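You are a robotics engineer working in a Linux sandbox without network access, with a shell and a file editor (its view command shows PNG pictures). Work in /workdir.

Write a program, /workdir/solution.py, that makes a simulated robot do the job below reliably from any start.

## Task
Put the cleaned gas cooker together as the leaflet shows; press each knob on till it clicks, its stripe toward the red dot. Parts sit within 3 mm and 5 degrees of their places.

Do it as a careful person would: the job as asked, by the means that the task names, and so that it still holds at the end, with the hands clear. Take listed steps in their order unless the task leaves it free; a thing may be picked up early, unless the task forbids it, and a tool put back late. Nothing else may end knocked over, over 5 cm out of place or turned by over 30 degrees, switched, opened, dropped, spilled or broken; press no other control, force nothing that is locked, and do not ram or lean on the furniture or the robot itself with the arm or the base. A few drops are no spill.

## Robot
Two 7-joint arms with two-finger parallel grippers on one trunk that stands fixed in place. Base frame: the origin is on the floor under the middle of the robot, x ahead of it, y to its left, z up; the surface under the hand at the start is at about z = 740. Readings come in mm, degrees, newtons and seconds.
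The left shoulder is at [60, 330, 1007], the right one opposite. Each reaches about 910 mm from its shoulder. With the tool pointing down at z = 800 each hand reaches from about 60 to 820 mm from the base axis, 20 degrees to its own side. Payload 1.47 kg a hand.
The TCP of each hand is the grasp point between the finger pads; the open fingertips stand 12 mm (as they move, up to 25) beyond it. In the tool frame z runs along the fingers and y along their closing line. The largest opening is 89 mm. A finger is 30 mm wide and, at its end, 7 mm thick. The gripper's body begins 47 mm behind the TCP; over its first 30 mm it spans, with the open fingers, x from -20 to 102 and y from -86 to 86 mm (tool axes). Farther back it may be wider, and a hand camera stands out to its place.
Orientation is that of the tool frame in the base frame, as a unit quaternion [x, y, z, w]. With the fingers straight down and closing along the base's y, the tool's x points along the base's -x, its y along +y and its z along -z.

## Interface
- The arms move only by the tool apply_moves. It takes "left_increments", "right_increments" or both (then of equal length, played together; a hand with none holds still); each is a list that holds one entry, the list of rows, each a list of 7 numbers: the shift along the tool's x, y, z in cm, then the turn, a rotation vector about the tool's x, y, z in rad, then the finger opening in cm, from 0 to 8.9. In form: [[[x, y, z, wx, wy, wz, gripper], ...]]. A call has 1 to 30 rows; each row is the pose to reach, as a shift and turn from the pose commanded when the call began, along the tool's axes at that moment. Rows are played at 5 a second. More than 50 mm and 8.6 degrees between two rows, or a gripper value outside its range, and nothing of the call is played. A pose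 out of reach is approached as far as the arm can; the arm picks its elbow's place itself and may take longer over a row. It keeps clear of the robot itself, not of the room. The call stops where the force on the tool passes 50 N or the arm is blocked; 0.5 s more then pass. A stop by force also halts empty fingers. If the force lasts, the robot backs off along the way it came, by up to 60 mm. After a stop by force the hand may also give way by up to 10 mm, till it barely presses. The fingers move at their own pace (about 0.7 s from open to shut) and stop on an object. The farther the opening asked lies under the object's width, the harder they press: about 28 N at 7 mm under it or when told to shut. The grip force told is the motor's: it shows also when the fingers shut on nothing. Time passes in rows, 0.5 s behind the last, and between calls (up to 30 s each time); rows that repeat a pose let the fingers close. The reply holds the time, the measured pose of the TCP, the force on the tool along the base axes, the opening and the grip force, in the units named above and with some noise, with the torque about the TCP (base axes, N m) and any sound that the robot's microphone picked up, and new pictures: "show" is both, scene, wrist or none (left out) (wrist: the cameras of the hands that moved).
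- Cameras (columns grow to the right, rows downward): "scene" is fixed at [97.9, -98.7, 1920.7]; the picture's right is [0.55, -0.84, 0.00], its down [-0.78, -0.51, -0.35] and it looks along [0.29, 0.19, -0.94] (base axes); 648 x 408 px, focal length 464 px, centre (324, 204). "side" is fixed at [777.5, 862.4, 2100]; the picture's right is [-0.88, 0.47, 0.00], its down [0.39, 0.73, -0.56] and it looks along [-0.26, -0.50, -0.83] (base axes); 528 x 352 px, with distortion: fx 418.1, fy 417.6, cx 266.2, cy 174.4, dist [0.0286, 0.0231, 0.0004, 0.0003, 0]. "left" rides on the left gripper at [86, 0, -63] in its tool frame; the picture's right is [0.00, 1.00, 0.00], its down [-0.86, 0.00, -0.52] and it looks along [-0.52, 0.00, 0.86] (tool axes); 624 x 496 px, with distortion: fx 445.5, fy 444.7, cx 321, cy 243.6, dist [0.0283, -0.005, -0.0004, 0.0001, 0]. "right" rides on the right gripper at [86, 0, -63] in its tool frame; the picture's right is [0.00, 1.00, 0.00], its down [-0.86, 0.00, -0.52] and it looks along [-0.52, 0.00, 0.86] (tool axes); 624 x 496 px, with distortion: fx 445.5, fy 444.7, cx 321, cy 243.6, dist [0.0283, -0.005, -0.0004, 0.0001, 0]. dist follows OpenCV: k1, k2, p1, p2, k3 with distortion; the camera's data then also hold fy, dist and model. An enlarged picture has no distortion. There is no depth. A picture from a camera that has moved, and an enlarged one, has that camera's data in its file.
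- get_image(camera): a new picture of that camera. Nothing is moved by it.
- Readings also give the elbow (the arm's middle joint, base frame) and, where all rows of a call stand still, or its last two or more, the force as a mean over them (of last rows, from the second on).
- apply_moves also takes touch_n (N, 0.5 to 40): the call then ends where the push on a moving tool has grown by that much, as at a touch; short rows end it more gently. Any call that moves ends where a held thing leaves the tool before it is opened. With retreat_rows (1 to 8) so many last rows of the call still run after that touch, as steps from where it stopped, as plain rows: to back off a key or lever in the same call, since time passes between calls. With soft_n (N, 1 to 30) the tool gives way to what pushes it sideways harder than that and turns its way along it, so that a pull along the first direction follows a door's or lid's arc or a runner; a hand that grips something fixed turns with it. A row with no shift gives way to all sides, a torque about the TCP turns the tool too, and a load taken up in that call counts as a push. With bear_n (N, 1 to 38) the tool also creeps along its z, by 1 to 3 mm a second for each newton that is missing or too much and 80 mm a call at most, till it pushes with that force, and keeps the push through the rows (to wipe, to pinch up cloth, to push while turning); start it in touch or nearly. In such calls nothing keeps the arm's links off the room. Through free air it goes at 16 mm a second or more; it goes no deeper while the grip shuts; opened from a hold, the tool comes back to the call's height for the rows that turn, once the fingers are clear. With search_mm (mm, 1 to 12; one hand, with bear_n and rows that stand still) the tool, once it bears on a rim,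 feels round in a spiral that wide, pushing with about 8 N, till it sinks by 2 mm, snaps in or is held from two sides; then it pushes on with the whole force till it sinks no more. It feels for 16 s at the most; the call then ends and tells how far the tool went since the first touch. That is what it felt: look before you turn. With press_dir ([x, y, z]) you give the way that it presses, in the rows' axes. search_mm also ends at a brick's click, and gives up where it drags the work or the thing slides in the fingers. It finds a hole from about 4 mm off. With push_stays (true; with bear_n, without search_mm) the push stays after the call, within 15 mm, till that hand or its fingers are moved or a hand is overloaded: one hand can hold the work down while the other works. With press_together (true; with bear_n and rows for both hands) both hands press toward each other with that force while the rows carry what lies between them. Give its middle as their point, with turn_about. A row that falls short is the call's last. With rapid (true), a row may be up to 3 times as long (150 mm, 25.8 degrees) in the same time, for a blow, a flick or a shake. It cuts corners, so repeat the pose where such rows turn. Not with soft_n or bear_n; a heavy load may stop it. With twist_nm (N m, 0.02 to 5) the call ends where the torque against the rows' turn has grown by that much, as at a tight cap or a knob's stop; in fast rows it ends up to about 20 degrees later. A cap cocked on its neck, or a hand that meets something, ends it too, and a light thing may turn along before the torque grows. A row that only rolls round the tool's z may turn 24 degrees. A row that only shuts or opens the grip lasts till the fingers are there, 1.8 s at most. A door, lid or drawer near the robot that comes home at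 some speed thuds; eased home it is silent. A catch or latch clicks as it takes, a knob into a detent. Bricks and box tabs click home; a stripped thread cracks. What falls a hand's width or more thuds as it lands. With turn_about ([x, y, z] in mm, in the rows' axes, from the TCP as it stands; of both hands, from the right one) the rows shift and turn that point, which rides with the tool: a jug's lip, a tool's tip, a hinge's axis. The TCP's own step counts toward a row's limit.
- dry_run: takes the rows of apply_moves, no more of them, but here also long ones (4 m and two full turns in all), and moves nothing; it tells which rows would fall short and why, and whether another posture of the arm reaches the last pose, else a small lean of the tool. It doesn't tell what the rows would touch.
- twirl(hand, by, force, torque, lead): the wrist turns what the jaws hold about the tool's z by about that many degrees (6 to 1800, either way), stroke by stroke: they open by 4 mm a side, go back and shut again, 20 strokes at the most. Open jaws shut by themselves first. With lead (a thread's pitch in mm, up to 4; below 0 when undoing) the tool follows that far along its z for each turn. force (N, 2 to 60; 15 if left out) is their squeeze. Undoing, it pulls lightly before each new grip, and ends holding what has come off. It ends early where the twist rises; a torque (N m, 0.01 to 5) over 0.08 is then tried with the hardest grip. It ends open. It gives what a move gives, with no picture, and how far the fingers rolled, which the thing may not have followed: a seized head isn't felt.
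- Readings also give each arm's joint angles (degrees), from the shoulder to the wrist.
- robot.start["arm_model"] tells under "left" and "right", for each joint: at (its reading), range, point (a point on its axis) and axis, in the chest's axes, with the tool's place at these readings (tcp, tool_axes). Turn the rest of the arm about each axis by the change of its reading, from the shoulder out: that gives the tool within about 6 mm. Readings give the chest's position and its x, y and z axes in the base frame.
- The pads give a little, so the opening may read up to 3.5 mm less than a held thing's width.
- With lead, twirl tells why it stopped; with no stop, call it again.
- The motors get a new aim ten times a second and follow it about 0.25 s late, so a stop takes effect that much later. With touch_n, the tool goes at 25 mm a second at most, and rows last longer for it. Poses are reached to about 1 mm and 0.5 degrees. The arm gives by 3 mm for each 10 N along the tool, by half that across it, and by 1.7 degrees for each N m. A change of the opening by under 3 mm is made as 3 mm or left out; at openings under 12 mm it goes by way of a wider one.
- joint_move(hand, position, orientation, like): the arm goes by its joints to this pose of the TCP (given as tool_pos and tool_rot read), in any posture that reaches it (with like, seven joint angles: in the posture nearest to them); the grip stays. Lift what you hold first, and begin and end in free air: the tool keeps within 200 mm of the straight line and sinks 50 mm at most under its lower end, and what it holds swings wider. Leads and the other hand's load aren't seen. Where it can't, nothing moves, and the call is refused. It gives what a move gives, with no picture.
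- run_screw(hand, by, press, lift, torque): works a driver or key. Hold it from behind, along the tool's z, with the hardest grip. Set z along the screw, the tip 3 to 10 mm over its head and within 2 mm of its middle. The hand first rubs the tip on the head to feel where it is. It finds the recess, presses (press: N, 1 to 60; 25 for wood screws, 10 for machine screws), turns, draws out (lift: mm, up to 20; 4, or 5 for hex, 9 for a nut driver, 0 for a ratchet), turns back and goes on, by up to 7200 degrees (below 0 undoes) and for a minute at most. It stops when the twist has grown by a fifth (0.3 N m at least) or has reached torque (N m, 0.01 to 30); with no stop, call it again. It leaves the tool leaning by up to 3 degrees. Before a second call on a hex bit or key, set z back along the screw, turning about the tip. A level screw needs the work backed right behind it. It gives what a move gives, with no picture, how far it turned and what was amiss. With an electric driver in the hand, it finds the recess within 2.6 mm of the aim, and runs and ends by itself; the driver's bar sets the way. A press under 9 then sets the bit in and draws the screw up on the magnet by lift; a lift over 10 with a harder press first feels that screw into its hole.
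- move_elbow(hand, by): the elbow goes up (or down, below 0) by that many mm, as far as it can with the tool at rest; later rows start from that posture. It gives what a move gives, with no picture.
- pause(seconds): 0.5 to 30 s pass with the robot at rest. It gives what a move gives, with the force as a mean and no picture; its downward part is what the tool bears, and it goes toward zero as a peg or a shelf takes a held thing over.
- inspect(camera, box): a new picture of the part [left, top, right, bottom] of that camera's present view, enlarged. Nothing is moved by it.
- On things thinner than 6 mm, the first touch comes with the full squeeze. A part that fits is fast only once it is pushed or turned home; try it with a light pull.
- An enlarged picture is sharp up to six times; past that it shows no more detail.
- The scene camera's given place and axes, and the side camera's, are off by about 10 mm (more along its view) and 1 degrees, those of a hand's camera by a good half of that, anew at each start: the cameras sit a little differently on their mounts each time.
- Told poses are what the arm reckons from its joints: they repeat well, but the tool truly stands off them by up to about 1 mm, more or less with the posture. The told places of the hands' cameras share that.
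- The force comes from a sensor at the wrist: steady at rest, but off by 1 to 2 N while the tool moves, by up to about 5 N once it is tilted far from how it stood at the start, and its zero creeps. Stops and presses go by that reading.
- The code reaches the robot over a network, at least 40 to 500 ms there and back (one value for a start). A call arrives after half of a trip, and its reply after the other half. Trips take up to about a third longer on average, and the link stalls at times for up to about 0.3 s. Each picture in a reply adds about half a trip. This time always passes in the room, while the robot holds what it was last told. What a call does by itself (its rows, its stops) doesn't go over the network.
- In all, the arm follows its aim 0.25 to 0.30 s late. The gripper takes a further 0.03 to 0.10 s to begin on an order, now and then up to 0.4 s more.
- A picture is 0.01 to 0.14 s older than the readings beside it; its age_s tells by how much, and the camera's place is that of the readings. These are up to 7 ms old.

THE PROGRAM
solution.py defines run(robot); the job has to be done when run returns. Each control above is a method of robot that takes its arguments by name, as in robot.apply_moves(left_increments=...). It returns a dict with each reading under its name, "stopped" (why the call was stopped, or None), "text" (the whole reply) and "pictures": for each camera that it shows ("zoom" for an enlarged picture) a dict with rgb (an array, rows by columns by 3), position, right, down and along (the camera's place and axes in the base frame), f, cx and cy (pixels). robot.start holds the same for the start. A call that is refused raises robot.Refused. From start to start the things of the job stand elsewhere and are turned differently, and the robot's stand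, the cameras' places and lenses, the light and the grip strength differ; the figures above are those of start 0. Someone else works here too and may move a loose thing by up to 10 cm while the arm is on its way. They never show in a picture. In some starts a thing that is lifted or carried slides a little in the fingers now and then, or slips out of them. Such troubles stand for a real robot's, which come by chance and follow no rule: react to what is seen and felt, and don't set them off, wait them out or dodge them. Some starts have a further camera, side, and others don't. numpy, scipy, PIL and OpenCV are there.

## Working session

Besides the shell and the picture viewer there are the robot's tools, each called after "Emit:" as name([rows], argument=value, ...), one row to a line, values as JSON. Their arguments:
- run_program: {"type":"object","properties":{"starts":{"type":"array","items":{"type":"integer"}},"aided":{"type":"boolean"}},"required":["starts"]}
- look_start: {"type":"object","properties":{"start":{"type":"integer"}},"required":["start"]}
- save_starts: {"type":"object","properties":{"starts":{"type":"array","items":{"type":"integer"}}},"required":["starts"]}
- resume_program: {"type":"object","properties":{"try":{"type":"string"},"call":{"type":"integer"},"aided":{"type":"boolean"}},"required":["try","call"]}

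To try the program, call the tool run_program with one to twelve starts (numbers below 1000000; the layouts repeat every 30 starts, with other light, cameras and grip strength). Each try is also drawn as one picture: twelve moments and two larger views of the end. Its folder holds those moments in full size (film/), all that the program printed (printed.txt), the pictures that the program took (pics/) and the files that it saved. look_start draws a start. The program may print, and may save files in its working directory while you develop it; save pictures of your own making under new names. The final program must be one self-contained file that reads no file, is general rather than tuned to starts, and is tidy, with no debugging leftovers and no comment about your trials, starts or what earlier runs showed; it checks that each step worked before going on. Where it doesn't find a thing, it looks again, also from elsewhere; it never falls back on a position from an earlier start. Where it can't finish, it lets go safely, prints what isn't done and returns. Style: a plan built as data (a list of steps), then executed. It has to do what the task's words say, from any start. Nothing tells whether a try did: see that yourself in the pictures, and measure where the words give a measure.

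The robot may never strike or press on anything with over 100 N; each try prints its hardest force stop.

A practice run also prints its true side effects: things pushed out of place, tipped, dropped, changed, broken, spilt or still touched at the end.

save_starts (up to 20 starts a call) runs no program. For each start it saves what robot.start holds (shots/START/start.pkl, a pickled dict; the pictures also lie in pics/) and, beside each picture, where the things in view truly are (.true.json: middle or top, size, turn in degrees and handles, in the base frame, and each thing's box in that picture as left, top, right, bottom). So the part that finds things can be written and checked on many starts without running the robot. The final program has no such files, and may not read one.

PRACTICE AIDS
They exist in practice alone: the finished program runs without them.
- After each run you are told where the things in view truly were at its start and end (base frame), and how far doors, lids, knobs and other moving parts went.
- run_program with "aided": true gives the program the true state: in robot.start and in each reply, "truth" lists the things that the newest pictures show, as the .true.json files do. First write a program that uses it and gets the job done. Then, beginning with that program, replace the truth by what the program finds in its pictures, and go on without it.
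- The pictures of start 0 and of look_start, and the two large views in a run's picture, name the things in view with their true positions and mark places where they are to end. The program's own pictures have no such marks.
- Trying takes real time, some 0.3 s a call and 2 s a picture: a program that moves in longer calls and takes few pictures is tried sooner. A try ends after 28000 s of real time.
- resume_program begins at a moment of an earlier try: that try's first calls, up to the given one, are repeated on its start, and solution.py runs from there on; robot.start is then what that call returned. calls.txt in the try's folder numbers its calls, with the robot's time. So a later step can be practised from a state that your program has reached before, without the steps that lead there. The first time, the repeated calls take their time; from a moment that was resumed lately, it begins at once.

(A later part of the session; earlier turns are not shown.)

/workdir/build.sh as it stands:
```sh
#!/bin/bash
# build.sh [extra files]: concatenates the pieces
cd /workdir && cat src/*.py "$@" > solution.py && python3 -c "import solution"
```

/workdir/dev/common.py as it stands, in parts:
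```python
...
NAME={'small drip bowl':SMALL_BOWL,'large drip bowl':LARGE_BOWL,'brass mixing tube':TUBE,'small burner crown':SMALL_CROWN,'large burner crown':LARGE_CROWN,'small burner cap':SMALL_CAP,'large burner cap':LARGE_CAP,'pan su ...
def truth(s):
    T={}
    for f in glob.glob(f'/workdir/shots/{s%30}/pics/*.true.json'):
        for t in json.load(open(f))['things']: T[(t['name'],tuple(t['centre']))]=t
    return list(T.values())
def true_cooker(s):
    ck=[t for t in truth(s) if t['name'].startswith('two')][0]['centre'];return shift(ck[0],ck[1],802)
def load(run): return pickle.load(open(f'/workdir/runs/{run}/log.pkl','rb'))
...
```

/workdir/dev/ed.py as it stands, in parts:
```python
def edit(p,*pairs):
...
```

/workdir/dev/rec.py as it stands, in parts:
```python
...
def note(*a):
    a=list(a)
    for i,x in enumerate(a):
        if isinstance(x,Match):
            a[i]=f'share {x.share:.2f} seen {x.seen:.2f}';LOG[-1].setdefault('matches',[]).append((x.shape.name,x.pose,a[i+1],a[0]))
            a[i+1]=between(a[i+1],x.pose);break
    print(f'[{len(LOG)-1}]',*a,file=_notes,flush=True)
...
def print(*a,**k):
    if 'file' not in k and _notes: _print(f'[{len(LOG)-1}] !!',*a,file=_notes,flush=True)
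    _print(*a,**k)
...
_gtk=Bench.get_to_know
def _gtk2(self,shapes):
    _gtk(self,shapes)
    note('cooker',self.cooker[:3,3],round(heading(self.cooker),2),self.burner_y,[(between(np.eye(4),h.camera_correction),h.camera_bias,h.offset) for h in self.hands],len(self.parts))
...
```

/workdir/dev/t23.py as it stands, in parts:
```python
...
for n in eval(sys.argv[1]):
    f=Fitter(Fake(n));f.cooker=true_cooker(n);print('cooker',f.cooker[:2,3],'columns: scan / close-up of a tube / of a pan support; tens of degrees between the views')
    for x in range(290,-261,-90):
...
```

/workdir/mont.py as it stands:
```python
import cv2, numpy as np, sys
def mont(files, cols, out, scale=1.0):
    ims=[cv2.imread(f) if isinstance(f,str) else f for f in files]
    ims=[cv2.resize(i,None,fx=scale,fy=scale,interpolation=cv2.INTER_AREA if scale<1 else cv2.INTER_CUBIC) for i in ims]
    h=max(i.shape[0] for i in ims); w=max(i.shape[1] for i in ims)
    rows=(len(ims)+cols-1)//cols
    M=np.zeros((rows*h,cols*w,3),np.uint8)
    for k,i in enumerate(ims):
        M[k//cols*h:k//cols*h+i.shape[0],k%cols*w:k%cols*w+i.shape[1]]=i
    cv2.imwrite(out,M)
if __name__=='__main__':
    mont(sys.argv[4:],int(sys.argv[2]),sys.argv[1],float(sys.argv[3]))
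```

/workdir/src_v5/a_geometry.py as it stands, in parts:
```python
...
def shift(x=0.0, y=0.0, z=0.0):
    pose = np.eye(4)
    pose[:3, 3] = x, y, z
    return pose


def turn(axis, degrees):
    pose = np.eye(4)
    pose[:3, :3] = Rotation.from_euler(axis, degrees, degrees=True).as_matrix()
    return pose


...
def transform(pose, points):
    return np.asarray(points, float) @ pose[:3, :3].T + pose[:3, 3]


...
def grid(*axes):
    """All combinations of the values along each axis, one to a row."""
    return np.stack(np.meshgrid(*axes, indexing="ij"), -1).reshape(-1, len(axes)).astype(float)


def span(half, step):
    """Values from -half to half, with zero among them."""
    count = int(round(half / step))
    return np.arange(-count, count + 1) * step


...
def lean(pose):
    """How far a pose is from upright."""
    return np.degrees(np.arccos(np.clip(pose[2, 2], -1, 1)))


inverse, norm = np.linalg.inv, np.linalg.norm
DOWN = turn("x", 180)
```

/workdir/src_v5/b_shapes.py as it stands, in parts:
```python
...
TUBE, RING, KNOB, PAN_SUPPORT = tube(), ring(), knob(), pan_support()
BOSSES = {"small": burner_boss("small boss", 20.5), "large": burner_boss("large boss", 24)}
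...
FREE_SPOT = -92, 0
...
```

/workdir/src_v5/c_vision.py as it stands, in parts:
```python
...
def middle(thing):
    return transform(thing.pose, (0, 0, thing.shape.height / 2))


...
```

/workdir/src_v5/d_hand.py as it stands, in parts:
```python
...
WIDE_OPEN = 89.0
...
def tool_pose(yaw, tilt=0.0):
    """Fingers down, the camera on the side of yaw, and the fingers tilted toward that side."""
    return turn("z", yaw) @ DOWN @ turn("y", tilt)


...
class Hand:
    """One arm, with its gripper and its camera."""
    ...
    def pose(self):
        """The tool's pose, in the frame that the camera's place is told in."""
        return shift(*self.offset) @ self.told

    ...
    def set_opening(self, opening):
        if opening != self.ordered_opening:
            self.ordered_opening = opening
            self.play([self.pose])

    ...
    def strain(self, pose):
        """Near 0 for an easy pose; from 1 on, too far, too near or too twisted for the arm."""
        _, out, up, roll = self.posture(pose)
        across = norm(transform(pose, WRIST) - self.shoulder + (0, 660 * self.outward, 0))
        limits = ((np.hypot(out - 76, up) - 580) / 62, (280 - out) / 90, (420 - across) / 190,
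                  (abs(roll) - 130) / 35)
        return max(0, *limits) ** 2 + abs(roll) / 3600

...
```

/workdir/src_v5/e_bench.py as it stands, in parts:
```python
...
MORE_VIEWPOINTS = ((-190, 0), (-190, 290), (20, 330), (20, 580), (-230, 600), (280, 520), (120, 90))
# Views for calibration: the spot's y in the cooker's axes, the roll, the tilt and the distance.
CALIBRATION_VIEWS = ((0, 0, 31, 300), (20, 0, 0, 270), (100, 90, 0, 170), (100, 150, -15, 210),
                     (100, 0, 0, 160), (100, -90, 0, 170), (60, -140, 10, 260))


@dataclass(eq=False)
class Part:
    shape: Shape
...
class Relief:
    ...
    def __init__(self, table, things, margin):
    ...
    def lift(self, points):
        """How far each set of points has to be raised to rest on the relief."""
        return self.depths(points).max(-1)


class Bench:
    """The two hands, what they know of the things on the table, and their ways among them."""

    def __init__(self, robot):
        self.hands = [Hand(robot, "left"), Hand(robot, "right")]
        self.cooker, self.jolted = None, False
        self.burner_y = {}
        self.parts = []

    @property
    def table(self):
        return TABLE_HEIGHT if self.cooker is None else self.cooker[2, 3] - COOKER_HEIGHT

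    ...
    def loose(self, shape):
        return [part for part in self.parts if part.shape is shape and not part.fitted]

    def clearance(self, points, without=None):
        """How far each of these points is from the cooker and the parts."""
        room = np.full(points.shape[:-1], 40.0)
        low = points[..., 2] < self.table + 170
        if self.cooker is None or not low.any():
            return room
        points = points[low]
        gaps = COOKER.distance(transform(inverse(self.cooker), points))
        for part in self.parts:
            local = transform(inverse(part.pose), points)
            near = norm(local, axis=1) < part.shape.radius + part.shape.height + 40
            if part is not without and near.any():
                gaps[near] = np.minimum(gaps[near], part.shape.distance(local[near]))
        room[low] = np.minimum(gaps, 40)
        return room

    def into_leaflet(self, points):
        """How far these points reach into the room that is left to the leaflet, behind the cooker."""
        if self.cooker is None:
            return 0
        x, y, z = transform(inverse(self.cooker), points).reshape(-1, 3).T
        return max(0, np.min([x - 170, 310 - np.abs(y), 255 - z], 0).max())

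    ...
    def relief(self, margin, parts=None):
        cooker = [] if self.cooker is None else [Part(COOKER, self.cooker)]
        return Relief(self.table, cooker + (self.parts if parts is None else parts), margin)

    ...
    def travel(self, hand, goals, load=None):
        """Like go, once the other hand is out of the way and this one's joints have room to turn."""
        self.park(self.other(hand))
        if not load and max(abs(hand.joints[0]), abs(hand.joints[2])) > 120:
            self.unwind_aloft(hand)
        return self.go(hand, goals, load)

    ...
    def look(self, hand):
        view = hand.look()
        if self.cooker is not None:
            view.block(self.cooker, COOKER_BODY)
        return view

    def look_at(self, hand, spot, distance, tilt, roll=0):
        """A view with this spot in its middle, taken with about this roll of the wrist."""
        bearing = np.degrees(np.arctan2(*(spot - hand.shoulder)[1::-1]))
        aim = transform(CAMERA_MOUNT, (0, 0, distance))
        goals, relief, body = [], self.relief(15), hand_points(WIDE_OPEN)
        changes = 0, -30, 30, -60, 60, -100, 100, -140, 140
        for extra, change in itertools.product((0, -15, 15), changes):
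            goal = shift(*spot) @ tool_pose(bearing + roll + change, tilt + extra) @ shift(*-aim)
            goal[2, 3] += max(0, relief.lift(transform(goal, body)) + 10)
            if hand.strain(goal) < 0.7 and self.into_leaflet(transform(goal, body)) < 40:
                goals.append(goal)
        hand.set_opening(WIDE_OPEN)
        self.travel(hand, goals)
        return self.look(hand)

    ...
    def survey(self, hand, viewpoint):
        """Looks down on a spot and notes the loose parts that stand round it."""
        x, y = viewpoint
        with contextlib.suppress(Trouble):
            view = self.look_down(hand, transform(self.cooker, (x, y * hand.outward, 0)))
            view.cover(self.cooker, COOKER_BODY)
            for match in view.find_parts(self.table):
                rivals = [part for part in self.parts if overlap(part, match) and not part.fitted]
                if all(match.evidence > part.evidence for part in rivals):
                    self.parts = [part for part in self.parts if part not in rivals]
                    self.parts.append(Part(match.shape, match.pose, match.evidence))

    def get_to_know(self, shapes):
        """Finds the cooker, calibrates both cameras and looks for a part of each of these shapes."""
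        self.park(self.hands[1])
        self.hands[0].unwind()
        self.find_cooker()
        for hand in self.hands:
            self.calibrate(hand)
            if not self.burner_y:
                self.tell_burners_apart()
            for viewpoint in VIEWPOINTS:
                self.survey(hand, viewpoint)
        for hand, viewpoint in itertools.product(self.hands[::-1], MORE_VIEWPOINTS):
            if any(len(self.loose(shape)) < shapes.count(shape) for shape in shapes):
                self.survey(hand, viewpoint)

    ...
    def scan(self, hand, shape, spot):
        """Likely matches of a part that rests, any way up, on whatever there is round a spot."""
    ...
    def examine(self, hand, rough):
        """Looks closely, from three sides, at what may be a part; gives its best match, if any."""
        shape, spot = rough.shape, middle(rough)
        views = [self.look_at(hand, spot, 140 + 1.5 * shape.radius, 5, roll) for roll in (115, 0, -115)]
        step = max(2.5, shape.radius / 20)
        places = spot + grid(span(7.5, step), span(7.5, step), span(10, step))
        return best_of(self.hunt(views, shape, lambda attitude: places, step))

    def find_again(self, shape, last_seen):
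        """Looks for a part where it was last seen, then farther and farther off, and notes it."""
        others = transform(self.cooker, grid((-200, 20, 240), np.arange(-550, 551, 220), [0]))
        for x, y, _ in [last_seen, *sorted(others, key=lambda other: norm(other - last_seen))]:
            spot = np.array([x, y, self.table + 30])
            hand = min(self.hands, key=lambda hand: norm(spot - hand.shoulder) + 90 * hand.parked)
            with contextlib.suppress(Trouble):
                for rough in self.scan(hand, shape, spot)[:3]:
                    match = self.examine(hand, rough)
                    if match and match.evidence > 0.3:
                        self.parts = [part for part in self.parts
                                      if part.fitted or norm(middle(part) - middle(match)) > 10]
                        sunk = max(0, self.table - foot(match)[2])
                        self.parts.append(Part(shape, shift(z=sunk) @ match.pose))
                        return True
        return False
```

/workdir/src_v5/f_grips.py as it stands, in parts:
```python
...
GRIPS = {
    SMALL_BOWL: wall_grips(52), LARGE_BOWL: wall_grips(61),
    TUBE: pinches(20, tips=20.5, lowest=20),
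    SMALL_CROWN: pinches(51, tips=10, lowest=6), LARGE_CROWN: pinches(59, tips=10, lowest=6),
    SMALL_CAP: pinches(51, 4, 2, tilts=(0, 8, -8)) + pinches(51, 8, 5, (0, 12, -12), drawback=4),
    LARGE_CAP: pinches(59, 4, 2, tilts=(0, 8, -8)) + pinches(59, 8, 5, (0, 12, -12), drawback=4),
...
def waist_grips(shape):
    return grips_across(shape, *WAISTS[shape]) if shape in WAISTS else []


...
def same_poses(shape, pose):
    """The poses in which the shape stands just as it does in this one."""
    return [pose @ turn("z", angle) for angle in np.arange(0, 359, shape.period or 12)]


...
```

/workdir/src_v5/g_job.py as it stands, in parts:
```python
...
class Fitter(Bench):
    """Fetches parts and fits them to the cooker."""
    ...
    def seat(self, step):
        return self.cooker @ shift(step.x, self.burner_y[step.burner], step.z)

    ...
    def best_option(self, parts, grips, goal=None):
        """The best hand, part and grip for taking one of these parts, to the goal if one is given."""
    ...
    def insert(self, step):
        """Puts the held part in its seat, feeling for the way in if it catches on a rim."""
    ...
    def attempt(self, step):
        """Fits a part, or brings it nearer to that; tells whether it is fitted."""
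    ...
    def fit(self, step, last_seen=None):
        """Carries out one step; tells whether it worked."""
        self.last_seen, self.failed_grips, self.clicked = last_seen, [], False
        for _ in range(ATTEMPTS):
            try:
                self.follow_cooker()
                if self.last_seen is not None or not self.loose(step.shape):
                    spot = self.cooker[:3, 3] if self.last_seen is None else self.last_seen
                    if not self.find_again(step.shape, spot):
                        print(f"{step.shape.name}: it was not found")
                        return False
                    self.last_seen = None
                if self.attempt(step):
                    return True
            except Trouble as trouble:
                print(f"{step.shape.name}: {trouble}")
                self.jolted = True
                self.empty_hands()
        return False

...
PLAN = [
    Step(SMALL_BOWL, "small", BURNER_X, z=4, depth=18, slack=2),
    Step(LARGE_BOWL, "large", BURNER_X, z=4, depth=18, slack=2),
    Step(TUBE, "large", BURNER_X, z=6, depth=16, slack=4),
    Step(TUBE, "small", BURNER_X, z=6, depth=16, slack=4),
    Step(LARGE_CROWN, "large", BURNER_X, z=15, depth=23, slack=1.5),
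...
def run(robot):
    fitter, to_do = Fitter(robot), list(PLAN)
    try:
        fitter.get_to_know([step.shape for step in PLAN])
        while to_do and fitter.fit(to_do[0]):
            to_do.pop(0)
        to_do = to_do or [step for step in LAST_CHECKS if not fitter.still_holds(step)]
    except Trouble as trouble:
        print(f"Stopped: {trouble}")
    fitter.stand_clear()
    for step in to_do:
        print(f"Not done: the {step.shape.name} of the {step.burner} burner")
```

```bash
cd /workdir && python3 - <<'E'
import sys; sys.path.insert(0,'dev')
from ed import edit
edit('src/e_bench.py',
('''@dataclass(eq=False)
class Part:''','''# Changes that may bring a view within reach, the least first: of roll, of tilt, and a lean to the robot.
VIEW_CHANGES = sorted(grid((0, -30, 30, -60, 60, -100, 100, -140, 140), (0, -15, 15), (0, 18, 32, 45)),
                      key=lambda change: np.abs(change) @ (1, 6, 4))


@dataclass(eq=False)
class Part:'''),
('''                     (100, 0, 0, 160), (100, -90, 0, 170), (60, -140, 10, 260))


''','''                     (100, 0, 0, 160), (100, -90, 0, 170), (60, -140, 10, 260))
'''),
(('''        changes = 0, -30''','''        hand.set_opening(WIDE_OPEN)'''),'''        for more_roll, more_tilt, slant in VIEW_CHANGES:
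            frame = shift(*spot) @ turn("z", bearing) @ turn("y", -slant)
            goal = frame @ tool_pose(roll + more_roll, tilt + more_tilt) @ shift(*-aim)
            goal[2, 3] += max(0, relief.lift(transform(goal, body)) + 10)
            easy = hand.strain(goal) < 0.7 and lean(goal @ DOWN) < 65
            if easy and self.into_leaflet(transform(goal, body)) < 40:
                goals.append(goal)
'''),
('''        self.travel(hand, goals)
        return self.look(hand)''','''        self.travel(hand, goals[:24])
        return self.look(hand)'''),
('''    def __init__(self, robot):
        self.hands = [Hand(robot, "left"), Hand(robot, "right")]
        self.cooker, self.jolted = None, False
        self.burner_y = {}
        self.parts = []
''','''    def __init__(self, robot, wanted):
        self.hands = [Hand(robot, "left"), Hand(robot, "right")]
        self.cooker, self.jolted, self.burner_y = None, False, {}
        self.wanted, self.parts = wanted, []
'''),
('''    def clearance(self, points''','''    def missing(self, shape):
        """Whether fewer parts of this shape are known than are wanted."""
        return sum(part.shape is shape for part in self.parts) < self.wanted.count(shape)

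    def clearance(self, points'''),
('''    def get_to_know(self, shapes):
        """Finds the cooker, calibrates both cameras and looks for a part of each of these shapes."""''','''    def get_to_know(self):
        """Finds the cooker, calibrates both cameras and looks for the parts that are wanted."""'''),
('''            if any(len(self.loose(shape)) < shapes.count(shape) for shape in shapes):''','''            if any(map(self.missing, self.wanted)):'''),
(('''    def find_again(self, shape, last_seen):''','''                        self.parts = [part for part in self.parts
                                      if part.fitted or'''),'''    def find_again(self, shape, last_seen):
        """Looks for a part where it was last seen and, as long as one is missing, farther off."""
        spots = [last_seen]
        for sweep in SWEEPS:
            spots += sorted(transform(self.cooker, sweep), key=lambda spot: norm(spot - last_seen))
        for x, y, _ in spots:
            spot = np.array([x, y, self.table + 30])
            hand = min(self.hands, key=lambda hand: norm(spot - hand.shoulder) + 90 * hand.parked)
            with contextlib.suppress(Trouble):
                for rough in self.scan(hand, shape, spot)[:3]:
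                    match = self.examine(hand, rough)
                    if match and match.evidence > 0.3:
'''),
('''                        return True
        return False
''','''                        break
            if not self.missing(shape):
                return
'''),
('''# Views for calibration:''','''# Spots round which a lost part is sought, in the cooker's axes: two sweeps over the whole table.
SWEEPS = grid((-200, 20, 240), range(-550, 551, 220), [0]), grid((-110, 130), span(660, 220), [0])
# Views for calibration:'''))
edit('src/g_job.py',
('''    def __init__(self, robot):
        super().__init__(robot)''','''    def __init__(self, robot, wanted):
        super().__init__(robot, wanted)'''),
(('''                if self.last_seen is not None or not self.loose''','''                if self.attempt(step):'''),'''                if self.last_seen is None and not self.loose(step.shape):
                    self.last_seen = self.cooker[:3, 3]
                if self.last_seen is not None:
                    self.find_again(step.shape, self.last_seen)
                    self.last_seen = None
                    if not self.loose(step.shape):
                        print(f"{step.shape.name}: it was not found")
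                        return False
'''),
('''Fitter(robot), list(PLAN)''','''Fitter(robot, [step.shape for step in PLAN]), list(PLAN)'''),
('''fitter.get_to_know([step.shape for step in PLAN])''','''fitter.get_to_know()'''))
E
sed -i 's/Fitter(Fake(n))/Fitter(Fake(n),[s.shape for s in PLAN])/' dev/*.py; sed -i 's/Fitter(robot)/Fitter(robot, [s.shape for s in PLAN])/; s/get_to_know(\[step.shape for step in PLAN\])/get_to_know()/' dev/short.py dev/wall.py; sed -i 's/def _gtk2(self,shapes)/def _gtk2(self)/; s/_gtk(self,shapes)/_gtk(self)/' dev/rec.py; ./build.sh dev/rec.py; sed -n '/def find_again/,$p' src/e_bench.py; cd dev; python3 t23.py "(16,12)"
```

```text
    def find_again(self, shape, last_seen):
        """Looks for a part where it was last seen and, as long as one is missing, farther off."""
        spots = [last_seen]
        for sweep in SWEEPS:
            spots += sorted(transform(self.cooker, sweep), key=lambda spot: norm(spot - last_seen))
        for x, y, _ in spots:
            spot = np.array([x, y, self.table + 30])
            hand = min(self.hands, key=lambda hand: norm(spot - hand.shoulder) + 90 * hand.parked)
            with contextlib.suppress(Trouble):
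                for rough in self.scan(hand, shape, spot)[:3]:
                    match = self.examine(hand, rough)
                    if match and match.evidence > 0.3:
                        self.parts = [part for part in self.parts
                                      if part.fitted or norm(middle(part) - middle(match)) > 10]
                        sunk = max(0, self.table - foot(match)[2])
                        self.parts.append(Part(shape, shift(z=sunk) @ match.pose))
                        break
            if not self.missing(shape):
                return


cooker [655.  50.] columns: scan / close-up of a tube / of a pan support; tens of degrees between the views
  290 314 344 354 2-3 3-4 3-5 2-4 354 354 344
  200 354 354 354 344 344 344 344 354 354 353
  110 344 344 344 344 344 344 354 344 344 344
   20 344 345 344 344 345 253 344 344 344 344
  -70 344 344 344 344 344 344 344 344 344 344
 -160 344 344 344 344 344 344 344 344 344 344
 -250 344 344 344 344 344 344 344 344 344 344
cooker [455.   0.] columns: scan / close-up of a tube / of a pan support; tens of degrees between the views
  290 344 354 263 2-6 3-5 3-5 2-6 263 354 344
  200 344 344 354 343 343 343 343 355 344 344
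  110 344 344 344 344 344 344 344 344 344 344
   20 344 344 344 344 344 344 344 344 344 344
  -70 344 344 344 344 344 344 344 344 344 344
 -160 344 344 344 344 344 344 344 344 344 344
 -250 344 355 025 264 344 344 264 025 355 344
```

```bash
cd /workdir/dev && cat > t24.py <<'E'
# can a part be gripped after it has been moved by up to 100 mm?
from common import *
import collections
class Fake:
    class Refused(Exception): pass
    def __init__(s,n): s.start=pickle.load(open(f'/workdir/shots/{n}/start.pkl','rb'))
rng=np.random.default_rng(int(sys.argv[1]));C=collections.Counter();t0=time.time()
while time.time()-t0<float(sys.argv[2]):
    n=int(rng.integers(20));f=Fitter(Fake(n),[s.shape for s in PLAN]);f.cooker=true_cooker(n);f.burner_y={'small':100,'large':-100}
    f.parts=[Part(NAME[t['name']],shift(*t['centre'][:2],740)@turn('z',t['yaw']+90)) for t in truth(n) if t['name'] in NAME]
    f.parts+=[Part(BOSSES[k],f.cooker@shift(18,y,4),fitted=True) for k,y in f.burner_y.items()]
    k=int(rng.integers(14))
    if len(f.parts)<16: continue
    for st in PLAN[:k]:
        p=min(f.loose(st.shape),key=lambda p:norm(middle(p)-f.seat(st)[:3,3]));p.pose,p.fitted=f.seat(st),True
    st=PLAN[k];p=min(f.loose(st.shape),key=lambda p:norm(middle(p)-f.seat(st)[:3,3]))
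    a=rng.uniform(0,7);p.pose=shift(*rng.uniform(50,100)*np.array([np.cos(a),np.sin(a)]))@p.pose@turn('z',rng.uniform(-30,30))
    sk=transform(p.pose,p.shape.skin[:1500]);loc=transform(inverse(f.cooker),sk)
    if f.clearance(sk,without=p).min()<2 or f.into_leaflet(sk)>40 or loc[:,0].min()<-265: continue
    hw=f.cooker@shift(*FREE_SPOT)
    if f.best_option([p],GRIPS[p.shape],f.seat(st)): r='direct'
    elif f.best_option([p],GRIPS[p.shape]+waist_grips(p.shape),hw): r='relay'
    elif f.best_option([p],waist_grips(p.shape)): r='tipped'
    else:
        r='NONE';print(n,p.shape.name,p.pose[:2,3].round(),'cooker',f.cooker[:2,3],'gap',round(f.clearance(sk,without=p).min()),'strain',round(min(h.strain(q@g.tool) for h in f.hands for g in GRIPS[p.shape] for q in same_poses(p.shape,p.pose)),2),flush=True)
    C[r]+=1
print(C)
E
(python3 t24.py 1 500 > /tmp/a.txt 2>&1 & python3 t24.py 2 500 > /tmp/b.txt 2>&1; wait); cat /tmp/a.txt /tmp/b.txt
```

```text
Counter({'direct': 414, 'relay': 14})
Counter({'direct': 443, 'relay': 12})
```

Emit:
run_program(starts=[76,79,90,91,92,93], aided=true)

```text
start 76: the program ran to its end; ended at 1079 s after 479 calls; force stops 0; side effects: none; picture: runs/030_start76/film.png
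truly, at the start (base frame, mm): small drip bowl middle [594.0, 337.0, 747.0], turned -165.0 degrees; brass mixing tube middle [459.0, 0.0, 756.0], turned 120.0 degrees; small burner crown middle [620.0, -394.0, 753.0], turned 105.0 degrees; small burner cap middle [467.0, -400.0, 748.0], turned -171.0 degrees; pan support middle [830.0, 394.0, 770.0], turned 178.0 degrees; chrome knob ring middle [539.0, 447.0, 744.0], turned -169.0 degrees; large drip bowl middle [503.0, -253.0, 747.0], turned -98.0 degrees; brass mixing tube middle [779.0, -183.0, 756.0], turned 129.0 degrees; large burner crown middle [535.0, 581.0, 753.0], turned 44.0 degrees; large burner cap middle [690.0, 490.0, 748.0], turned 172.0 degrees; pan support middle [819.0, -340.0, 770.0], turned -70.0 degrees; chrome knob ring middle [474.0, -116.0, 744.0], turned -157.0 degrees; gas knob middle [448.0, 181.0, 753.0], turned 46.0 degrees; gas knob middle [678.0, -202.0, 753.0], turned 8.0 degrees; two-ring gas cooker middle [655.0, 50.0, 782.0], turned -90.0 degrees
truly, at the end (base frame, mm): small drip bowl middle [673.0, 149.0, 813.0], turned 170.0 degrees; brass mixing tube middle [673.0, -50.0, 824.0], turned 108.0 degrees; small burner crown middle [674.0, 150.0, 830.0], turned 154.0 degrees; small burner cap middle [673.0, 150.0, 844.0], turned -3.0 degrees; pan support middle [673.0, 150.0, 832.0], turned -180.0 degrees; chrome knob ring middle [560.0, 150.0, 806.0], turned 168.0 degrees; large drip bowl middle [673.0, -49.0, 813.0], turned -74.0 degrees; large burner crown middle [673.0, -50.0, 830.0], turned -22.0 degrees; large burner cap middle [673.0, -50.0, 844.0], turned 124.0 degrees; pan support middle [674.0, -49.0, 832.0], turned -90.0 degrees; chrome knob ring middle [562.0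, -50.0, 806.0], turned -145.0 degrees; gas knob middle [561.0, 150.0, 824.0], turned -90.0 degrees; gas knob middle [561.0, -50.0, 824.0], turned -90.0 degrees
knob: stopped in row 11 (right hand): the held thing left the tool; the commanded pose is now the measured one
cpu 106 pictures 99

start 79: the program ran to its end; ended at 945 s after 487 calls; force stops 0; side effects: none; picture: runs/030_start79/film.png
truly, at the start (base frame, mm): small drip bowl middle [430.0, 402.0, 747.0], turned -86.0 degrees; brass mixing tube middle [320.0, 349.0, 756.0], turned 122.0 degrees; small burner crown middle [529.0, -359.0, 753.0], turned -83.0 degrees; small burner cap middle [435.0, -450.0, 748.0], turned 50.0 degrees; pan support middle [756.0, 506.0, 770.0], turned 5.0 degrees; chrome knob ring middle [365.0, 231.0, 744.0], turned -150.0 degrees; large drip bowl middle [461.0, -233.0, 747.0], turned -84.0 degrees; brass mixing tube middle [393.0, 85.0, 756.0], turned -162.0 degrees; large burner crown middle [470.0, 515.0, 753.0], turned -56.0 degrees; large burner cap middle [571.0, 662.0, 748.0], turned -115.0 degrees; pan support middle [694.0, -262.0, 770.0], turned -160.0 degrees; chrome knob ring middle [364.0, -38.0, 744.0], turned -35.0 degrees; gas knob middle [340.0, 145.0, 753.0], turned -161.0 degrees; gas knob middle [333.0, 36.0, 753.0], turned -98.0 degrees; two-ring gas cooker middle [555.0, 100.0, 782.0], turned -90.0 degrees
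truly, at the end (base frame, mm): small drip bowl middle [572.0, 200.0, 813.0], turned -123.0 degrees; brass mixing tube middle [573.0, 200.0, 824.0], turned 110.0 degrees; small burner crown middle [573.0, 199.0, 830.0], turned -26.0 degrees; small burner cap middle [573.0, 200.0, 844.0], turned -174.0 degrees; pan support middle [572.0, 200.0, 832.0], turned 0.0 degrees; chrome knob ring middle [461.0, 200.0, 806.0], turned -163.0 degrees; large drip bowl middle [574.0, 0.0, 813.0], turned -60.0 degrees; brass mixing tube middle [573.0, 0.0, 824.0], turned 66.0 degrees; large burner crown middle [573.0, -1.0, 830.0], turned -113.0 degrees; large burner cap middle [573.0, -1.0, 844.0], turned 171.0 degrees; pan support middle [573.0, 0.0, 832.0], turned 180.0 degrees; chrome knob ring middle [460.0, 0.0, 806.0], turned 1.0 degrees; gas knob middle [461.0, 200.0, 824.0], turned -90.0 degrees; gas knob middle [461.0, 0.0, 824.0], turned -90.0 degrees
large burner crown: stopped in row 5 (left hand): the held thing left the tool; the commanded pose is now the measured one
small burner cap: stopped in row 30 (right hand): the held thing left the tool; the commanded pose is now the measured one
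pan support: stopped in row 10 (left hand): the held thing left the tool; the commanded pose is now the measured one
cpu 161 pictures 106

start 90: the program ran to its end; ended at 778 s after 396 calls; force stops 0; side effects: none; picture: runs/030_start90/film.png
truly, at the start (base frame, mm): small drip bowl middle [495.0, 347.0, 747.0], turned -126.0 degrees; brass mixing tube middle [382.0, 255.0, 756.0], turned 70.0 degrees; small burner crown middle [542.0, -425.0, 753.0], turned 146.0 degrees; small burner cap middle [381.0, -400.0, 748.0], turned -67.0 degrees; pan support middle [738.0, 374.0, 770.0], turned 72.0 degrees; chrome knob ring middle [371.0, 144.0, 744.0], turned -14.0 degrees; large drip bowl middle [420.0, -262.0, 747.0], turned -128.0 degrees; brass mixing tube middle [348.0, -127.0, 756.0], turned 137.0 degrees; large burner crown middle [478.0, 570.0, 753.0], turned 82.0 degrees; large burner cap middle [391.0, 613.0, 748.0], turned 156.0 degrees; pan support middle [702.0, -338.0, 770.0], turned -28.0 degrees; chrome knob ring middle [370.0, -68.0, 744.0], turned -90.0 degrees; gas knob middle [374.0, 80.0, 753.0], turned -1.0 degrees; gas knob middle [368.0, -5.0, 753.0], turned 7.0 degrees; two-ring gas cooker middle [555.0, 50.0, 782.0], turned -90.0 degrees
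truly, at the end (base frame, mm): small drip bowl middle [574.0, 151.0, 813.0], turned -161.0 degrees; brass mixing tube middle [573.0, 150.0, 824.0], turned 58.0 degrees; small burner crown middle [573.0, 150.0, 830.0], turned -167.0 degrees; small burner cap middle [574.0, 151.0, 844.0], turned -7.0 degrees; pan support middle [573.0, 151.0, 832.0], turned 90.0 degrees; chrome knob ring middle [461.0, 150.0, 806.0], turned 10.0 degrees; large drip bowl middle [574.0, -49.0, 813.0], turned -104.0 degrees; brass mixing tube middle [573.0, -50.0, 824.0], turned 126.0 degrees; large burner crown middle [574.0, -49.0, 830.0], turned 22.0 degrees; large burner cap middle [574.0, -49.0, 844.0], turned 84.0 degrees; pan support middle [573.0, -49.0, 832.0], turned 0.0 degrees; chrome knob ring middle [461.0, -50.0, 806.0], turned -125.0 degrees; gas knob middle [461.0, 150.0, 824.0], turned -90.0 degrees; gas knob middle [461.0, -50.0, 824.0], turned -90.0 degrees
cpu 88 pictures 82

start 91: the program ran to its end; ended at 796 s after 419 calls; force stops 0; side effects: none; picture: runs/030_start91/film.png
truly, at the start (base frame, mm): small drip bowl middle [554.0, 423.0, 747.0], turned -124.0 degrees; brass mixing tube middle [433.0, 307.0, 756.0], turned 22.0 degrees; small burner crown middle [637.0, -416.0, 753.0], turned 170.0 degrees; small burner cap middle [416.0, -394.0, 748.0], turned -57.0 degrees; pan support middle [790.0, 427.0, 770.0], turned 104.0 degrees; chrome knob ring middle [412.0, 226.0, 744.0], turned -92.0 degrees; large drip bowl middle [465.0, -199.0, 747.0], turned -63.0 degrees; brass mixing tube middle [427.0, -80.0, 756.0], turned 105.0 degrees; large burner crown middle [553.0, 562.0, 753.0], turned -83.0 degrees; large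 burner cap middle [434.0, 555.0, 748.0], turned -64.0 degrees; pan support middle [753.0, -242.0, 770.0], turned -23.0 degrees; chrome knob ring middle [411.0, -13.0, 744.0], turned -85.0 degrees; gas knob middle [414.0, 146.0, 753.0], turned -174.0 degrees; gas knob middle [440.0, 90.0, 753.0], turned 1.0 degrees; two-ring gas cooker middle [605.0, 100.0, 782.0], turned -90.0 degrees
truly, at the end (base frame, mm): small drip bowl middle [624.0, 199.0, 813.0], turned -148.0 degrees; brass mixing tube middle [624.0, 200.0, 824.0], turned 10.0 degrees; small burner crown middle [623.0, 201.0, 830.0], turned -141.0 degrees; small burner cap middle [623.0, 201.0, 844.0], turned 110.0 degrees; pan support middle [623.0, 201.0, 832.0], turned 90.0 degrees; chrome knob ring middle [511.0, 199.0, 806.0], turned -68.0 degrees; large drip bowl middle [623.0, 1.0, 813.0], turned -50.0 degrees; brass mixing tube middle [624.0, 0.0, 824.0], turned 118.0 degrees; large burner crown middle [624.0, 1.0, 830.0], turned -146.0 degrees; large burner cap middle [624.0, 1.0, 844.0], turned -135.0 degrees; pan support middle [622.0, 1.0, 832.0], turned 0.0 degrees; chrome knob ring middle [511.0, 0.0, 806.0], turned -49.0 degrees; gas knob middle [511.0, 200.0, 824.0], turned -90.0 degrees; gas knob middle [511.0, 0.0, 824.0], turned -90.0 degrees
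cpu 98 pictures 88

start 92: the program ran to its end; ended at 827 s after 399 calls; force stops 0; side effects: none; picture: runs/030_start92/film.png
truly, at the start (base frame, mm): small drip bowl middle [469.0, 323.0, 747.0], turned 97.0 degrees; brass mixing tube middle [356.0, -65.0, 756.0], turned -86.0 degrees; small burner crown middle [516.0, -486.0, 753.0], turned -92.0 degrees; small burner cap middle [412.0, -413.0, 748.0], turned -151.0 degrees; pan support middle [657.0, 394.0, 770.0], turned -116.0 degrees; chrome knob ring middle [352.0, 217.0, 744.0], turned 142.0 degrees; large drip bowl middle [403.0, -267.0, 747.0], turned 96.0 degrees; brass mixing tube middle [376.0, -131.0, 756.0], turned 125.0 degrees; large burner crown middle [488.0, 491.0, 753.0], turned -24.0 degrees; large burner cap middle [357.0, 584.0, 748.0], turned 132.0 degrees; pan support middle [626.0, -342.0, 770.0], turned -163.0 degrees; chrome knob ring middle [342.0, -10.0, 744.0], turned -3.0 degrees; gas knob middle [320.0, 76.0, 753.0], turned -79.0 degrees; gas knob middle [380.0, 71.0, 753.0], turned -128.0 degrees; two-ring gas cooker middle [555.0, 50.0, 782.0], turned -90.0 degrees
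truly, at the end (base frame, mm): small drip bowl middle [574.0, 149.0, 813.0], turned 62.0 degrees; brass mixing tube middle [573.0, 150.0, 824.0], turned -62.0 degrees; small burner crown middle [573.0, 151.0, 830.0], turned -39.0 degrees; small burner cap middle [573.0, 150.0, 844.0], turned -90.0 degrees; pan support middle [572.0, 150.0, 832.0], turned -90.0 degrees; chrome knob ring middle [461.0, 149.0, 806.0], turned 154.0 degrees; large drip bowl middle [574.0, -50.0, 813.0], turned 120.0 degrees; brass mixing tube middle [574.0, -50.0, 824.0], turned 113.0 degrees; large burner crown middle [573.0, -50.0, 830.0], turned -79.0 degrees; large burner cap middle [574.0, -50.0, 844.0], turned 60.0 degrees; pan support middle [572.0, -49.0, 832.0], turned -180.0 degrees; chrome knob ring middle [462.0, -50.0, 806.0], turned -39.0 degrees; gas knob middle [461.0, -50.0, 824.0], turned -90.0 degrees; gas knob middle [461.0, 150.0, 824.0], turned -90.0 degrees
cpu 88 pictures 84

start 93: the program ran to its end; ended at 898 s after 433 calls; force stops 0; side effects: none; picture: runs/030_start93/film.png
truly, at the start (base frame, mm): small drip bowl middle [491.0, 355.0, 747.0], turned 84.0 degrees; brass mixing tube middle [444.0, 242.0, 756.0], turned -88.0 degrees; small burner crown middle [488.0, -490.0, 753.0], turned 144.0 degrees; small burner cap middle [640.0, -409.0, 748.0], turned -63.0 degrees; pan support middle [707.0, 377.0, 770.0], turned -117.0 degrees; chrome knob ring middle [450.0, 187.0, 744.0], turned -177.0 degrees; large drip bowl middle [541.0, -255.0, 747.0], turned -19.0 degrees; brass mixing tube middle [555.0, -423.0, 756.0], turned 106.0 degrees; large burner crown middle [489.0, 506.0, 753.0], turned 106.0 degrees;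 large burner cap middle [586.0, 529.0, 748.0], turned 172.0 degrees; pan support middle [783.0, -308.0, 770.0], turned -90.0 degrees; chrome knob ring middle [472.0, -64.0, 744.0], turned -122.0 degrees; gas knob middle [453.0, 94.0, 753.0], turned -176.0 degrees; gas knob middle [450.0, 31.0, 753.0], turned 96.0 degrees; two-ring gas cooker middle [655.0, 50.0, 782.0], turned -90.0 degrees
truly, at the end (base frame, mm): small drip bowl middle [673.0, 149.0, 813.0], turned 48.0 degrees; brass mixing tube middle [673.0, -50.0, 824.0], turned -160.0 degrees; small burner crown middle [673.0, 151.0, 830.0], turned -154.0 degrees; small burner cap middle [674.0, 151.0, 844.0], turned 105.0 degrees; pan support middle [672.0, 150.0, 832.0], turned -90.0 degrees; chrome knob ring middle [561.0, 150.0, 806.0], turned -153.0 degrees; large drip bowl middle [674.0, -49.0, 813.0], turned 5.0 degrees; brass mixing tube middle [674.0, 151.0, 824.0], turned 154.0 degrees; large burner crown middle [673.0, -49.0, 830.0], turned 45.0 degrees; large burner cap middle [674.0, -50.0, 844.0], turned 113.0 degrees; pan support middle [673.0, -50.0, 832.0], turned -90.0 degrees; chrome knob ring middle [561.0, -49.0, 806.0], turned -147.0 degrees; gas knob middle [561.0, 150.0, 824.0], turned -90.0 degrees; gas knob middle [561.0, -50.0, 824.0], turned -90.0 degrees
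cpu 101 pictures 91
```

```bash
cd /workdir && cat > dev/ghost.py <<'E'

# ---- practice only: the map is falsified as if parts had been moved during and after the survey
_rng = np.random.default_rng(int(__import__('time').time()))
_gtk3 = Bench.get_to_know
def _gtk4(self):
    _gtk3(self)
    for part in [p for p in self.parts if not p.fitted]:
        u = _rng.random()
        if u < 0.45 or part.shape is PAN_SUPPORT:
            for k in range(50):
                a = _rng.uniform(0, 7)
                pose = shift(*_rng.uniform(40, 100) * np.array([np.cos(a), np.sin(a)])) @ part.pose
                sk = transform(pose, part.shape.skin[:1500])
                if self.clearance(sk, without=part).min() > 3 and self.into_leaflet(sk) < 40 and transform(inverse(self.cooker), sk)[:, 0].min() > -265:
                    if u < 0.2 and norm((pose - part.pose)[:2, 3]) > 1.5 * part.shape.radius:
                        self.parts.insert(0, Part(part.shape, pose)); note('!! ghost', part.shape.name, pose[:2, 3], part.pose[:2, 3])
                    else:
                        note('!! shifted', part.shape.name, pose[:2, 3], part.pose[:2, 3]); part.pose = pose
                    break
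Bench.get_to_know = _gtk4
E
./build.sh dev/rec.py dev/ghost.py
```

```text
(no output)
```

Emit:
run_program(starts=[16,10,12,9], aided=true)

```text
start 16: the program ran to its end; ended at 3991 s after 1071 calls; force stops 0; side effects: cooker small tube on the floor; picture: runs/031_start16/film.png
truly, at the start (base frame, mm): small drip bowl middle [594.0, 337.0, 747.0], turned -165.0 degrees; brass mixing tube middle [459.0, 0.0, 756.0], turned 120.0 degrees; small burner crown middle [620.0, -394.0, 753.0], turned 105.0 degrees; small burner cap middle [467.0, -400.0, 748.0], turned -171.0 degrees; pan support middle [830.0, 394.0, 770.0], turned 178.0 degrees; chrome knob ring middle [539.0, 447.0, 744.0], turned -169.0 degrees; large drip bowl middle [503.0, -253.0, 747.0], turned -98.0 degrees; brass mixing tube middle [779.0, -183.0, 756.0], turned 129.0 degrees; large burner crown middle [535.0, 581.0, 753.0], turned 44.0 degrees; large burner cap middle [690.0, 490.0, 748.0], turned 172.0 degrees; pan support middle [819.0, -340.0, 770.0], turned -70.0 degrees; chrome knob ring middle [474.0, -116.0, 744.0], turned -157.0 degrees; gas knob middle [448.0, 181.0, 753.0], turned 46.0 degrees; gas knob middle [678.0, -202.0, 753.0], turned 8.0 degrees; two-ring gas cooker middle [655.0, 50.0, 782.0], turned -90.0 degrees
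truly, at the end (base frame, mm): small drip bowl middle [674.0, 150.0, 813.0], turned 171.0 degrees; brass mixing tube middle [286.0, 157.0, 14.0], turned 76.0 degrees; small burner crown middle [620.0, -394.0, 753.0], turned 105.0 degrees; small burner cap middle [467.0, -400.0, 748.0], turned -171.0 degrees; pan support middle [830.0, 394.0, 770.0], turned 178.0 degrees; chrome knob ring middle [539.0, 447.0, 744.0], turned -169.0 degrees; large drip bowl middle [672.0, -49.0, 813.0], turned -73.0 degrees; brass mixing tube middle [674.0, -50.0, 824.0], turned 93.0 degrees; large burner crown middle [535.0, 581.0, 753.0], turned 44.0 degrees; large burner cap middle [690.0, 490.0, 748.0], turned 172.0 degrees; pan support middle [819.0, -340.0, 770.0], turned -70.0 degrees; chrome knob ring middle [474.0, -116.0, 744.0], turned -157.0 degrees; gas knob middle [448.0, 181.0, 753.0], turned 46.0 degrees; gas knob middle [678.0, -202.0, 753.0], turned 8.0 degrees
large drip bowl: it is not where it was seen
mixing tube: it is not where it was seen
mixing tube: stopped in row 8 (right hand): the held thing left the tool; the commanded pose is now the measured one
mixing tube: it was not found
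Not done: the mixing tube of the small burner
Not done: the large burner crown of the large burner
Not done: the small burner crown of the small burner
Not done: the small burner cap of the small burner
Not done: the large burner cap of the large burner
Not done: the pan support of the small burner
Not done: the pan support of the large burner
Not done: the knob ring of the large burner
Not done: the knob ring of the small burner
Not done: the knob of the small burner
Not done: the knob of the large burner
cpu 1569 pictures 264

start 10: the program ran to its end; ended at 1496 s after 646 calls; force stops 0; side effects: none; picture: runs/031_start10/film.png
truly, at the start (base frame, mm): small drip bowl middle [603.0, 274.0, 747.0], turned -89.0 degrees; brass mixing tube middle [513.0, 304.0, 756.0], turned -39.0 degrees; small burner crown middle [482.0, -492.0, 753.0], turned 133.0 degrees; small burner cap middle [573.0, -441.0, 748.0], turned -35.0 degrees; pan support middle [783.0, 333.0, 770.0], turned -35.0 degrees; chrome knob ring middle [479.0, 241.0, 744.0], turned 8.0 degrees; large drip bowl middle [526.0, -284.0, 747.0], turned -4.0 degrees; brass mixing tube middle [626.0, -247.0, 756.0], turned -172.0 degrees; large burner crown middle [663.0, 504.0, 753.0], turned 47.0 degrees; large burner cap middle [488.0, 521.0, 748.0], turned 87.0 degrees; pan support middle [844.0, -361.0, 770.0], turned 6.0 degrees; chrome knob ring middle [464.0, -150.0, 744.0], turned -109.0 degrees; gas knob middle [473.0, 64.0, 753.0], turned 106.0 degrees; gas knob middle [451.0, -26.0, 753.0], turned -145.0 degrees; two-ring gas cooker middle [655.0, 0.0, 782.0], turned -90.0 degrees
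truly, at the end (base frame, mm): small drip bowl middle [674.0, 100.0, 813.0], turned -100.0 degrees; brass mixing tube middle [673.0, 101.0, 824.0], turned -63.0 degrees; small burner crown middle [673.0, 101.0, 830.0], turned -166.0 degrees; small burner cap middle [672.0, 101.0, 844.0], turned 49.0 degrees; pan support middle [673.0, 100.0, 832.0], turned 0.0 degrees; chrome knob ring middle [561.0, 99.0, 806.0], turned 7.0 degrees; large drip bowl middle [673.0, -99.0, 813.0], turned 22.0 degrees; large burner crown middle [674.0, -100.0, 830.0], turned 11.0 degrees; large burner cap middle [673.0, -100.0, 844.0], turned 27.0 degrees; pan support middle [674.0, -100.0, 832.0], turned 0.0 degrees; chrome knob ring middle [561.0, -100.0, 806.0], turned -96.0 degrees; gas knob middle [561.0, 100.0, 824.0], turned -90.0 degrees; gas knob middle [561.0, -100.0, 824.0], turned -90.0 degrees
small drip bowl: it is not where it was seen
large drip bowl: it is not where it was seen
large drip bowl: it is not where it was seen
large burner crown: it is not where it was seen
small burner crown: it is not where it was seen
pan support: it is not where it was seen
pan support: it is not where it was seen
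knob ring: it is not where it was seen
knob: it is not where it was seen
cpu 206 pictures 145

start 12: the program ran to its end; ended at 1489 s after 538 calls; force stops 0; side effects: none; picture: runs/031_start12/film.png
truly, at the start (base frame, mm): small drip bowl middle [307.0, 292.0, 747.0], turned -154.0 degrees; brass mixing tube middle [516.0, 283.0, 756.0], turned -144.0 degrees; small burner crown middle [410.0, -441.0, 753.0], turned -71.0 degrees; small burner cap middle [299.0, -432.0, 748.0], turned 65.0 degrees; pan support middle [658.0, 374.0, 770.0], turned 91.0 degrees; chrome knob ring middle [426.0, 248.0, 744.0], turned 11.0 degrees; large drip bowl middle [373.0, -299.0, 747.0], turned -74.0 degrees; brass mixing tube middle [262.0, -203.0, 756.0], turned -125.0 degrees; large burner crown middle [409.0, 452.0, 753.0], turned 76.0 degrees; large burner cap middle [270.0, 420.0, 748.0], turned 96.0 degrees; pan support middle [570.0, -373.0, 770.0], turned 113.0 degrees; chrome knob ring middle [237.0, -130.0, 744.0], turned 64.0 degrees; gas knob middle [264.0, 61.0, 753.0], turned 166.0 degrees; gas knob middle [258.0, -53.0, 753.0], turned -35.0 degrees; two-ring gas cooker middle [455.0, 0.0, 782.0], turned -90.0 degrees; gas cooker leaflet middle [754.0, -29.0, 873.0], turned -94.0 degrees
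truly, at the end (base frame, mm): small drip bowl middle [473.0, 99.0, 813.0], turned -179.0 degrees; brass mixing tube middle [473.0, 99.0, 824.0], turned -157.0 degrees; small burner crown middle [474.0, 100.0, 830.0], turned -1.0 degrees; small burner cap middle [474.0, 100.0, 844.0], turned 162.0 degrees; pan support middle [473.0, 100.0, 832.0], turned 90.0 degrees; chrome knob ring middle [360.0, 100.0, 806.0], turned -73.0 degrees; large drip bowl middle [474.0, -99.0, 813.0], turned -62.0 degrees; brass mixing tube middle [473.0, -100.0, 824.0], turned -139.0 degrees; large burner crown middle [473.0, -101.0, 830.0], turned 11.0 degrees; large burner cap middle [472.0, -100.0, 844.0], turned 24.0 degrees; pan support middle [473.0, -100.0, 832.0], turned 90.0 degrees; chrome knob ring middle [360.0, -100.0, 806.0], turned -33.0 degrees; gas knob middle [361.0, 100.0, 824.0], turned -90.0 degrees; gas knob middle [361.0, -100.0, 824.0], turned -90.0 degrees
large burner cap: it is not where it was seen
pan support: it is not where it was seen
pan support: it is not where it was seen
knob ring: it is not where it was seen
knob ring: it is not where it was seen
cpu 285 pictures 120

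start 9: the program ran to its end; ended at 1490 s after 685 calls; force stops 2, the hardest at 51 N; side effects: none; picture: runs/031_start9/film.png
truly, at the start (base frame, mm): small drip bowl middle [341.0, 474.0, 747.0], turned -109.0 degrees; brass mixing tube middle [393.0, 612.0, 756.0], turned 128.0 degrees; small burner crown middle [382.0, -410.0, 753.0], turned -177.0 degrees; small burner cap middle [354.0, -258.0, 748.0], turned -165.0 degrees; pan support middle [606.0, 575.0, 770.0], turned -34.0 degrees; chrome knob ring middle [313.0, 195.0, 744.0], turned -6.0 degrees; large drip bowl middle [360.0, -150.0, 747.0], turned -90.0 degrees; brass mixing tube middle [276.0, -51.0, 756.0], turned -50.0 degrees; large burner crown middle [600.0, 401.0, 753.0], turned -99.0 degrees; large burner cap middle [306.0, 665.0, 748.0], turned -148.0 degrees; pan support middle [515.0, -244.0, 770.0], turned 90.0 degrees; chrome knob ring middle [326.0, 42.0, 744.0], turned -165.0 degrees; gas knob middle [338.0, -45.0, 753.0], turned 152.0 degrees; gas knob middle [299.0, 110.0, 753.0], turned -7.0 degrees; two-ring gas cooker middle [505.0, 150.0, 782.0], turned -90.0 degrees
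truly, at the end (base frame, mm): small drip bowl middle [524.0, 249.0, 813.0], turned -144.0 degrees; brass mixing tube middle [524.0, 250.0, 824.0], turned 80.0 degrees; small burner crown middle [523.0, 250.0, 830.0], turned -162.0 degrees; small burner cap middle [523.0, 250.0, 844.0], turned -116.0 degrees; pan support middle [523.0, 250.0, 832.0], turned -90.0 degrees; chrome knob ring middle [411.0, 250.0, 806.0], turned 6.0 degrees; large drip bowl middle [523.0, 51.0, 813.0], turned -66.0 degrees; brass mixing tube middle [523.0, 50.0, 824.0], turned -87.0 degrees; large burner crown middle [524.0, 49.0, 830.0], turned 169.0 degrees; large burner cap middle [523.0, 49.0, 844.0], turned 128.0 degrees; pan support middle [522.0, 50.0, 832.0], turned 90.0 degrees; chrome knob ring middle [412.0, 50.0, 806.0], turned 147.0 degrees; gas knob middle [411.0, 50.0, 824.0], turned -90.0 degrees; gas knob middle [411.0, 250.0, 824.0], turned -90.0 degrees
large drip bowl: it is not where it was seen
large drip bowl: the fingers met something on their way down
large drip bowl: the fingers met something on their way down
large drip bowl: stopped in row 2 (right hand): the force on the tool passed its limit at 51 N (the readings are from after the stop); the commanded pose is now the measured one
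large burner crown: it is not where it was seen
small burner crown: stopped in row 15 (right hand): the force on the tool passed its limit at 50 N (the readings are from after the stop); the commanded pose is now the measured one
pan support: it is not where it was seen
pan support: it is not where it was seen
knob: it is not where it was seen
knob: it may not sit right
cpu 253 pictures 146
```

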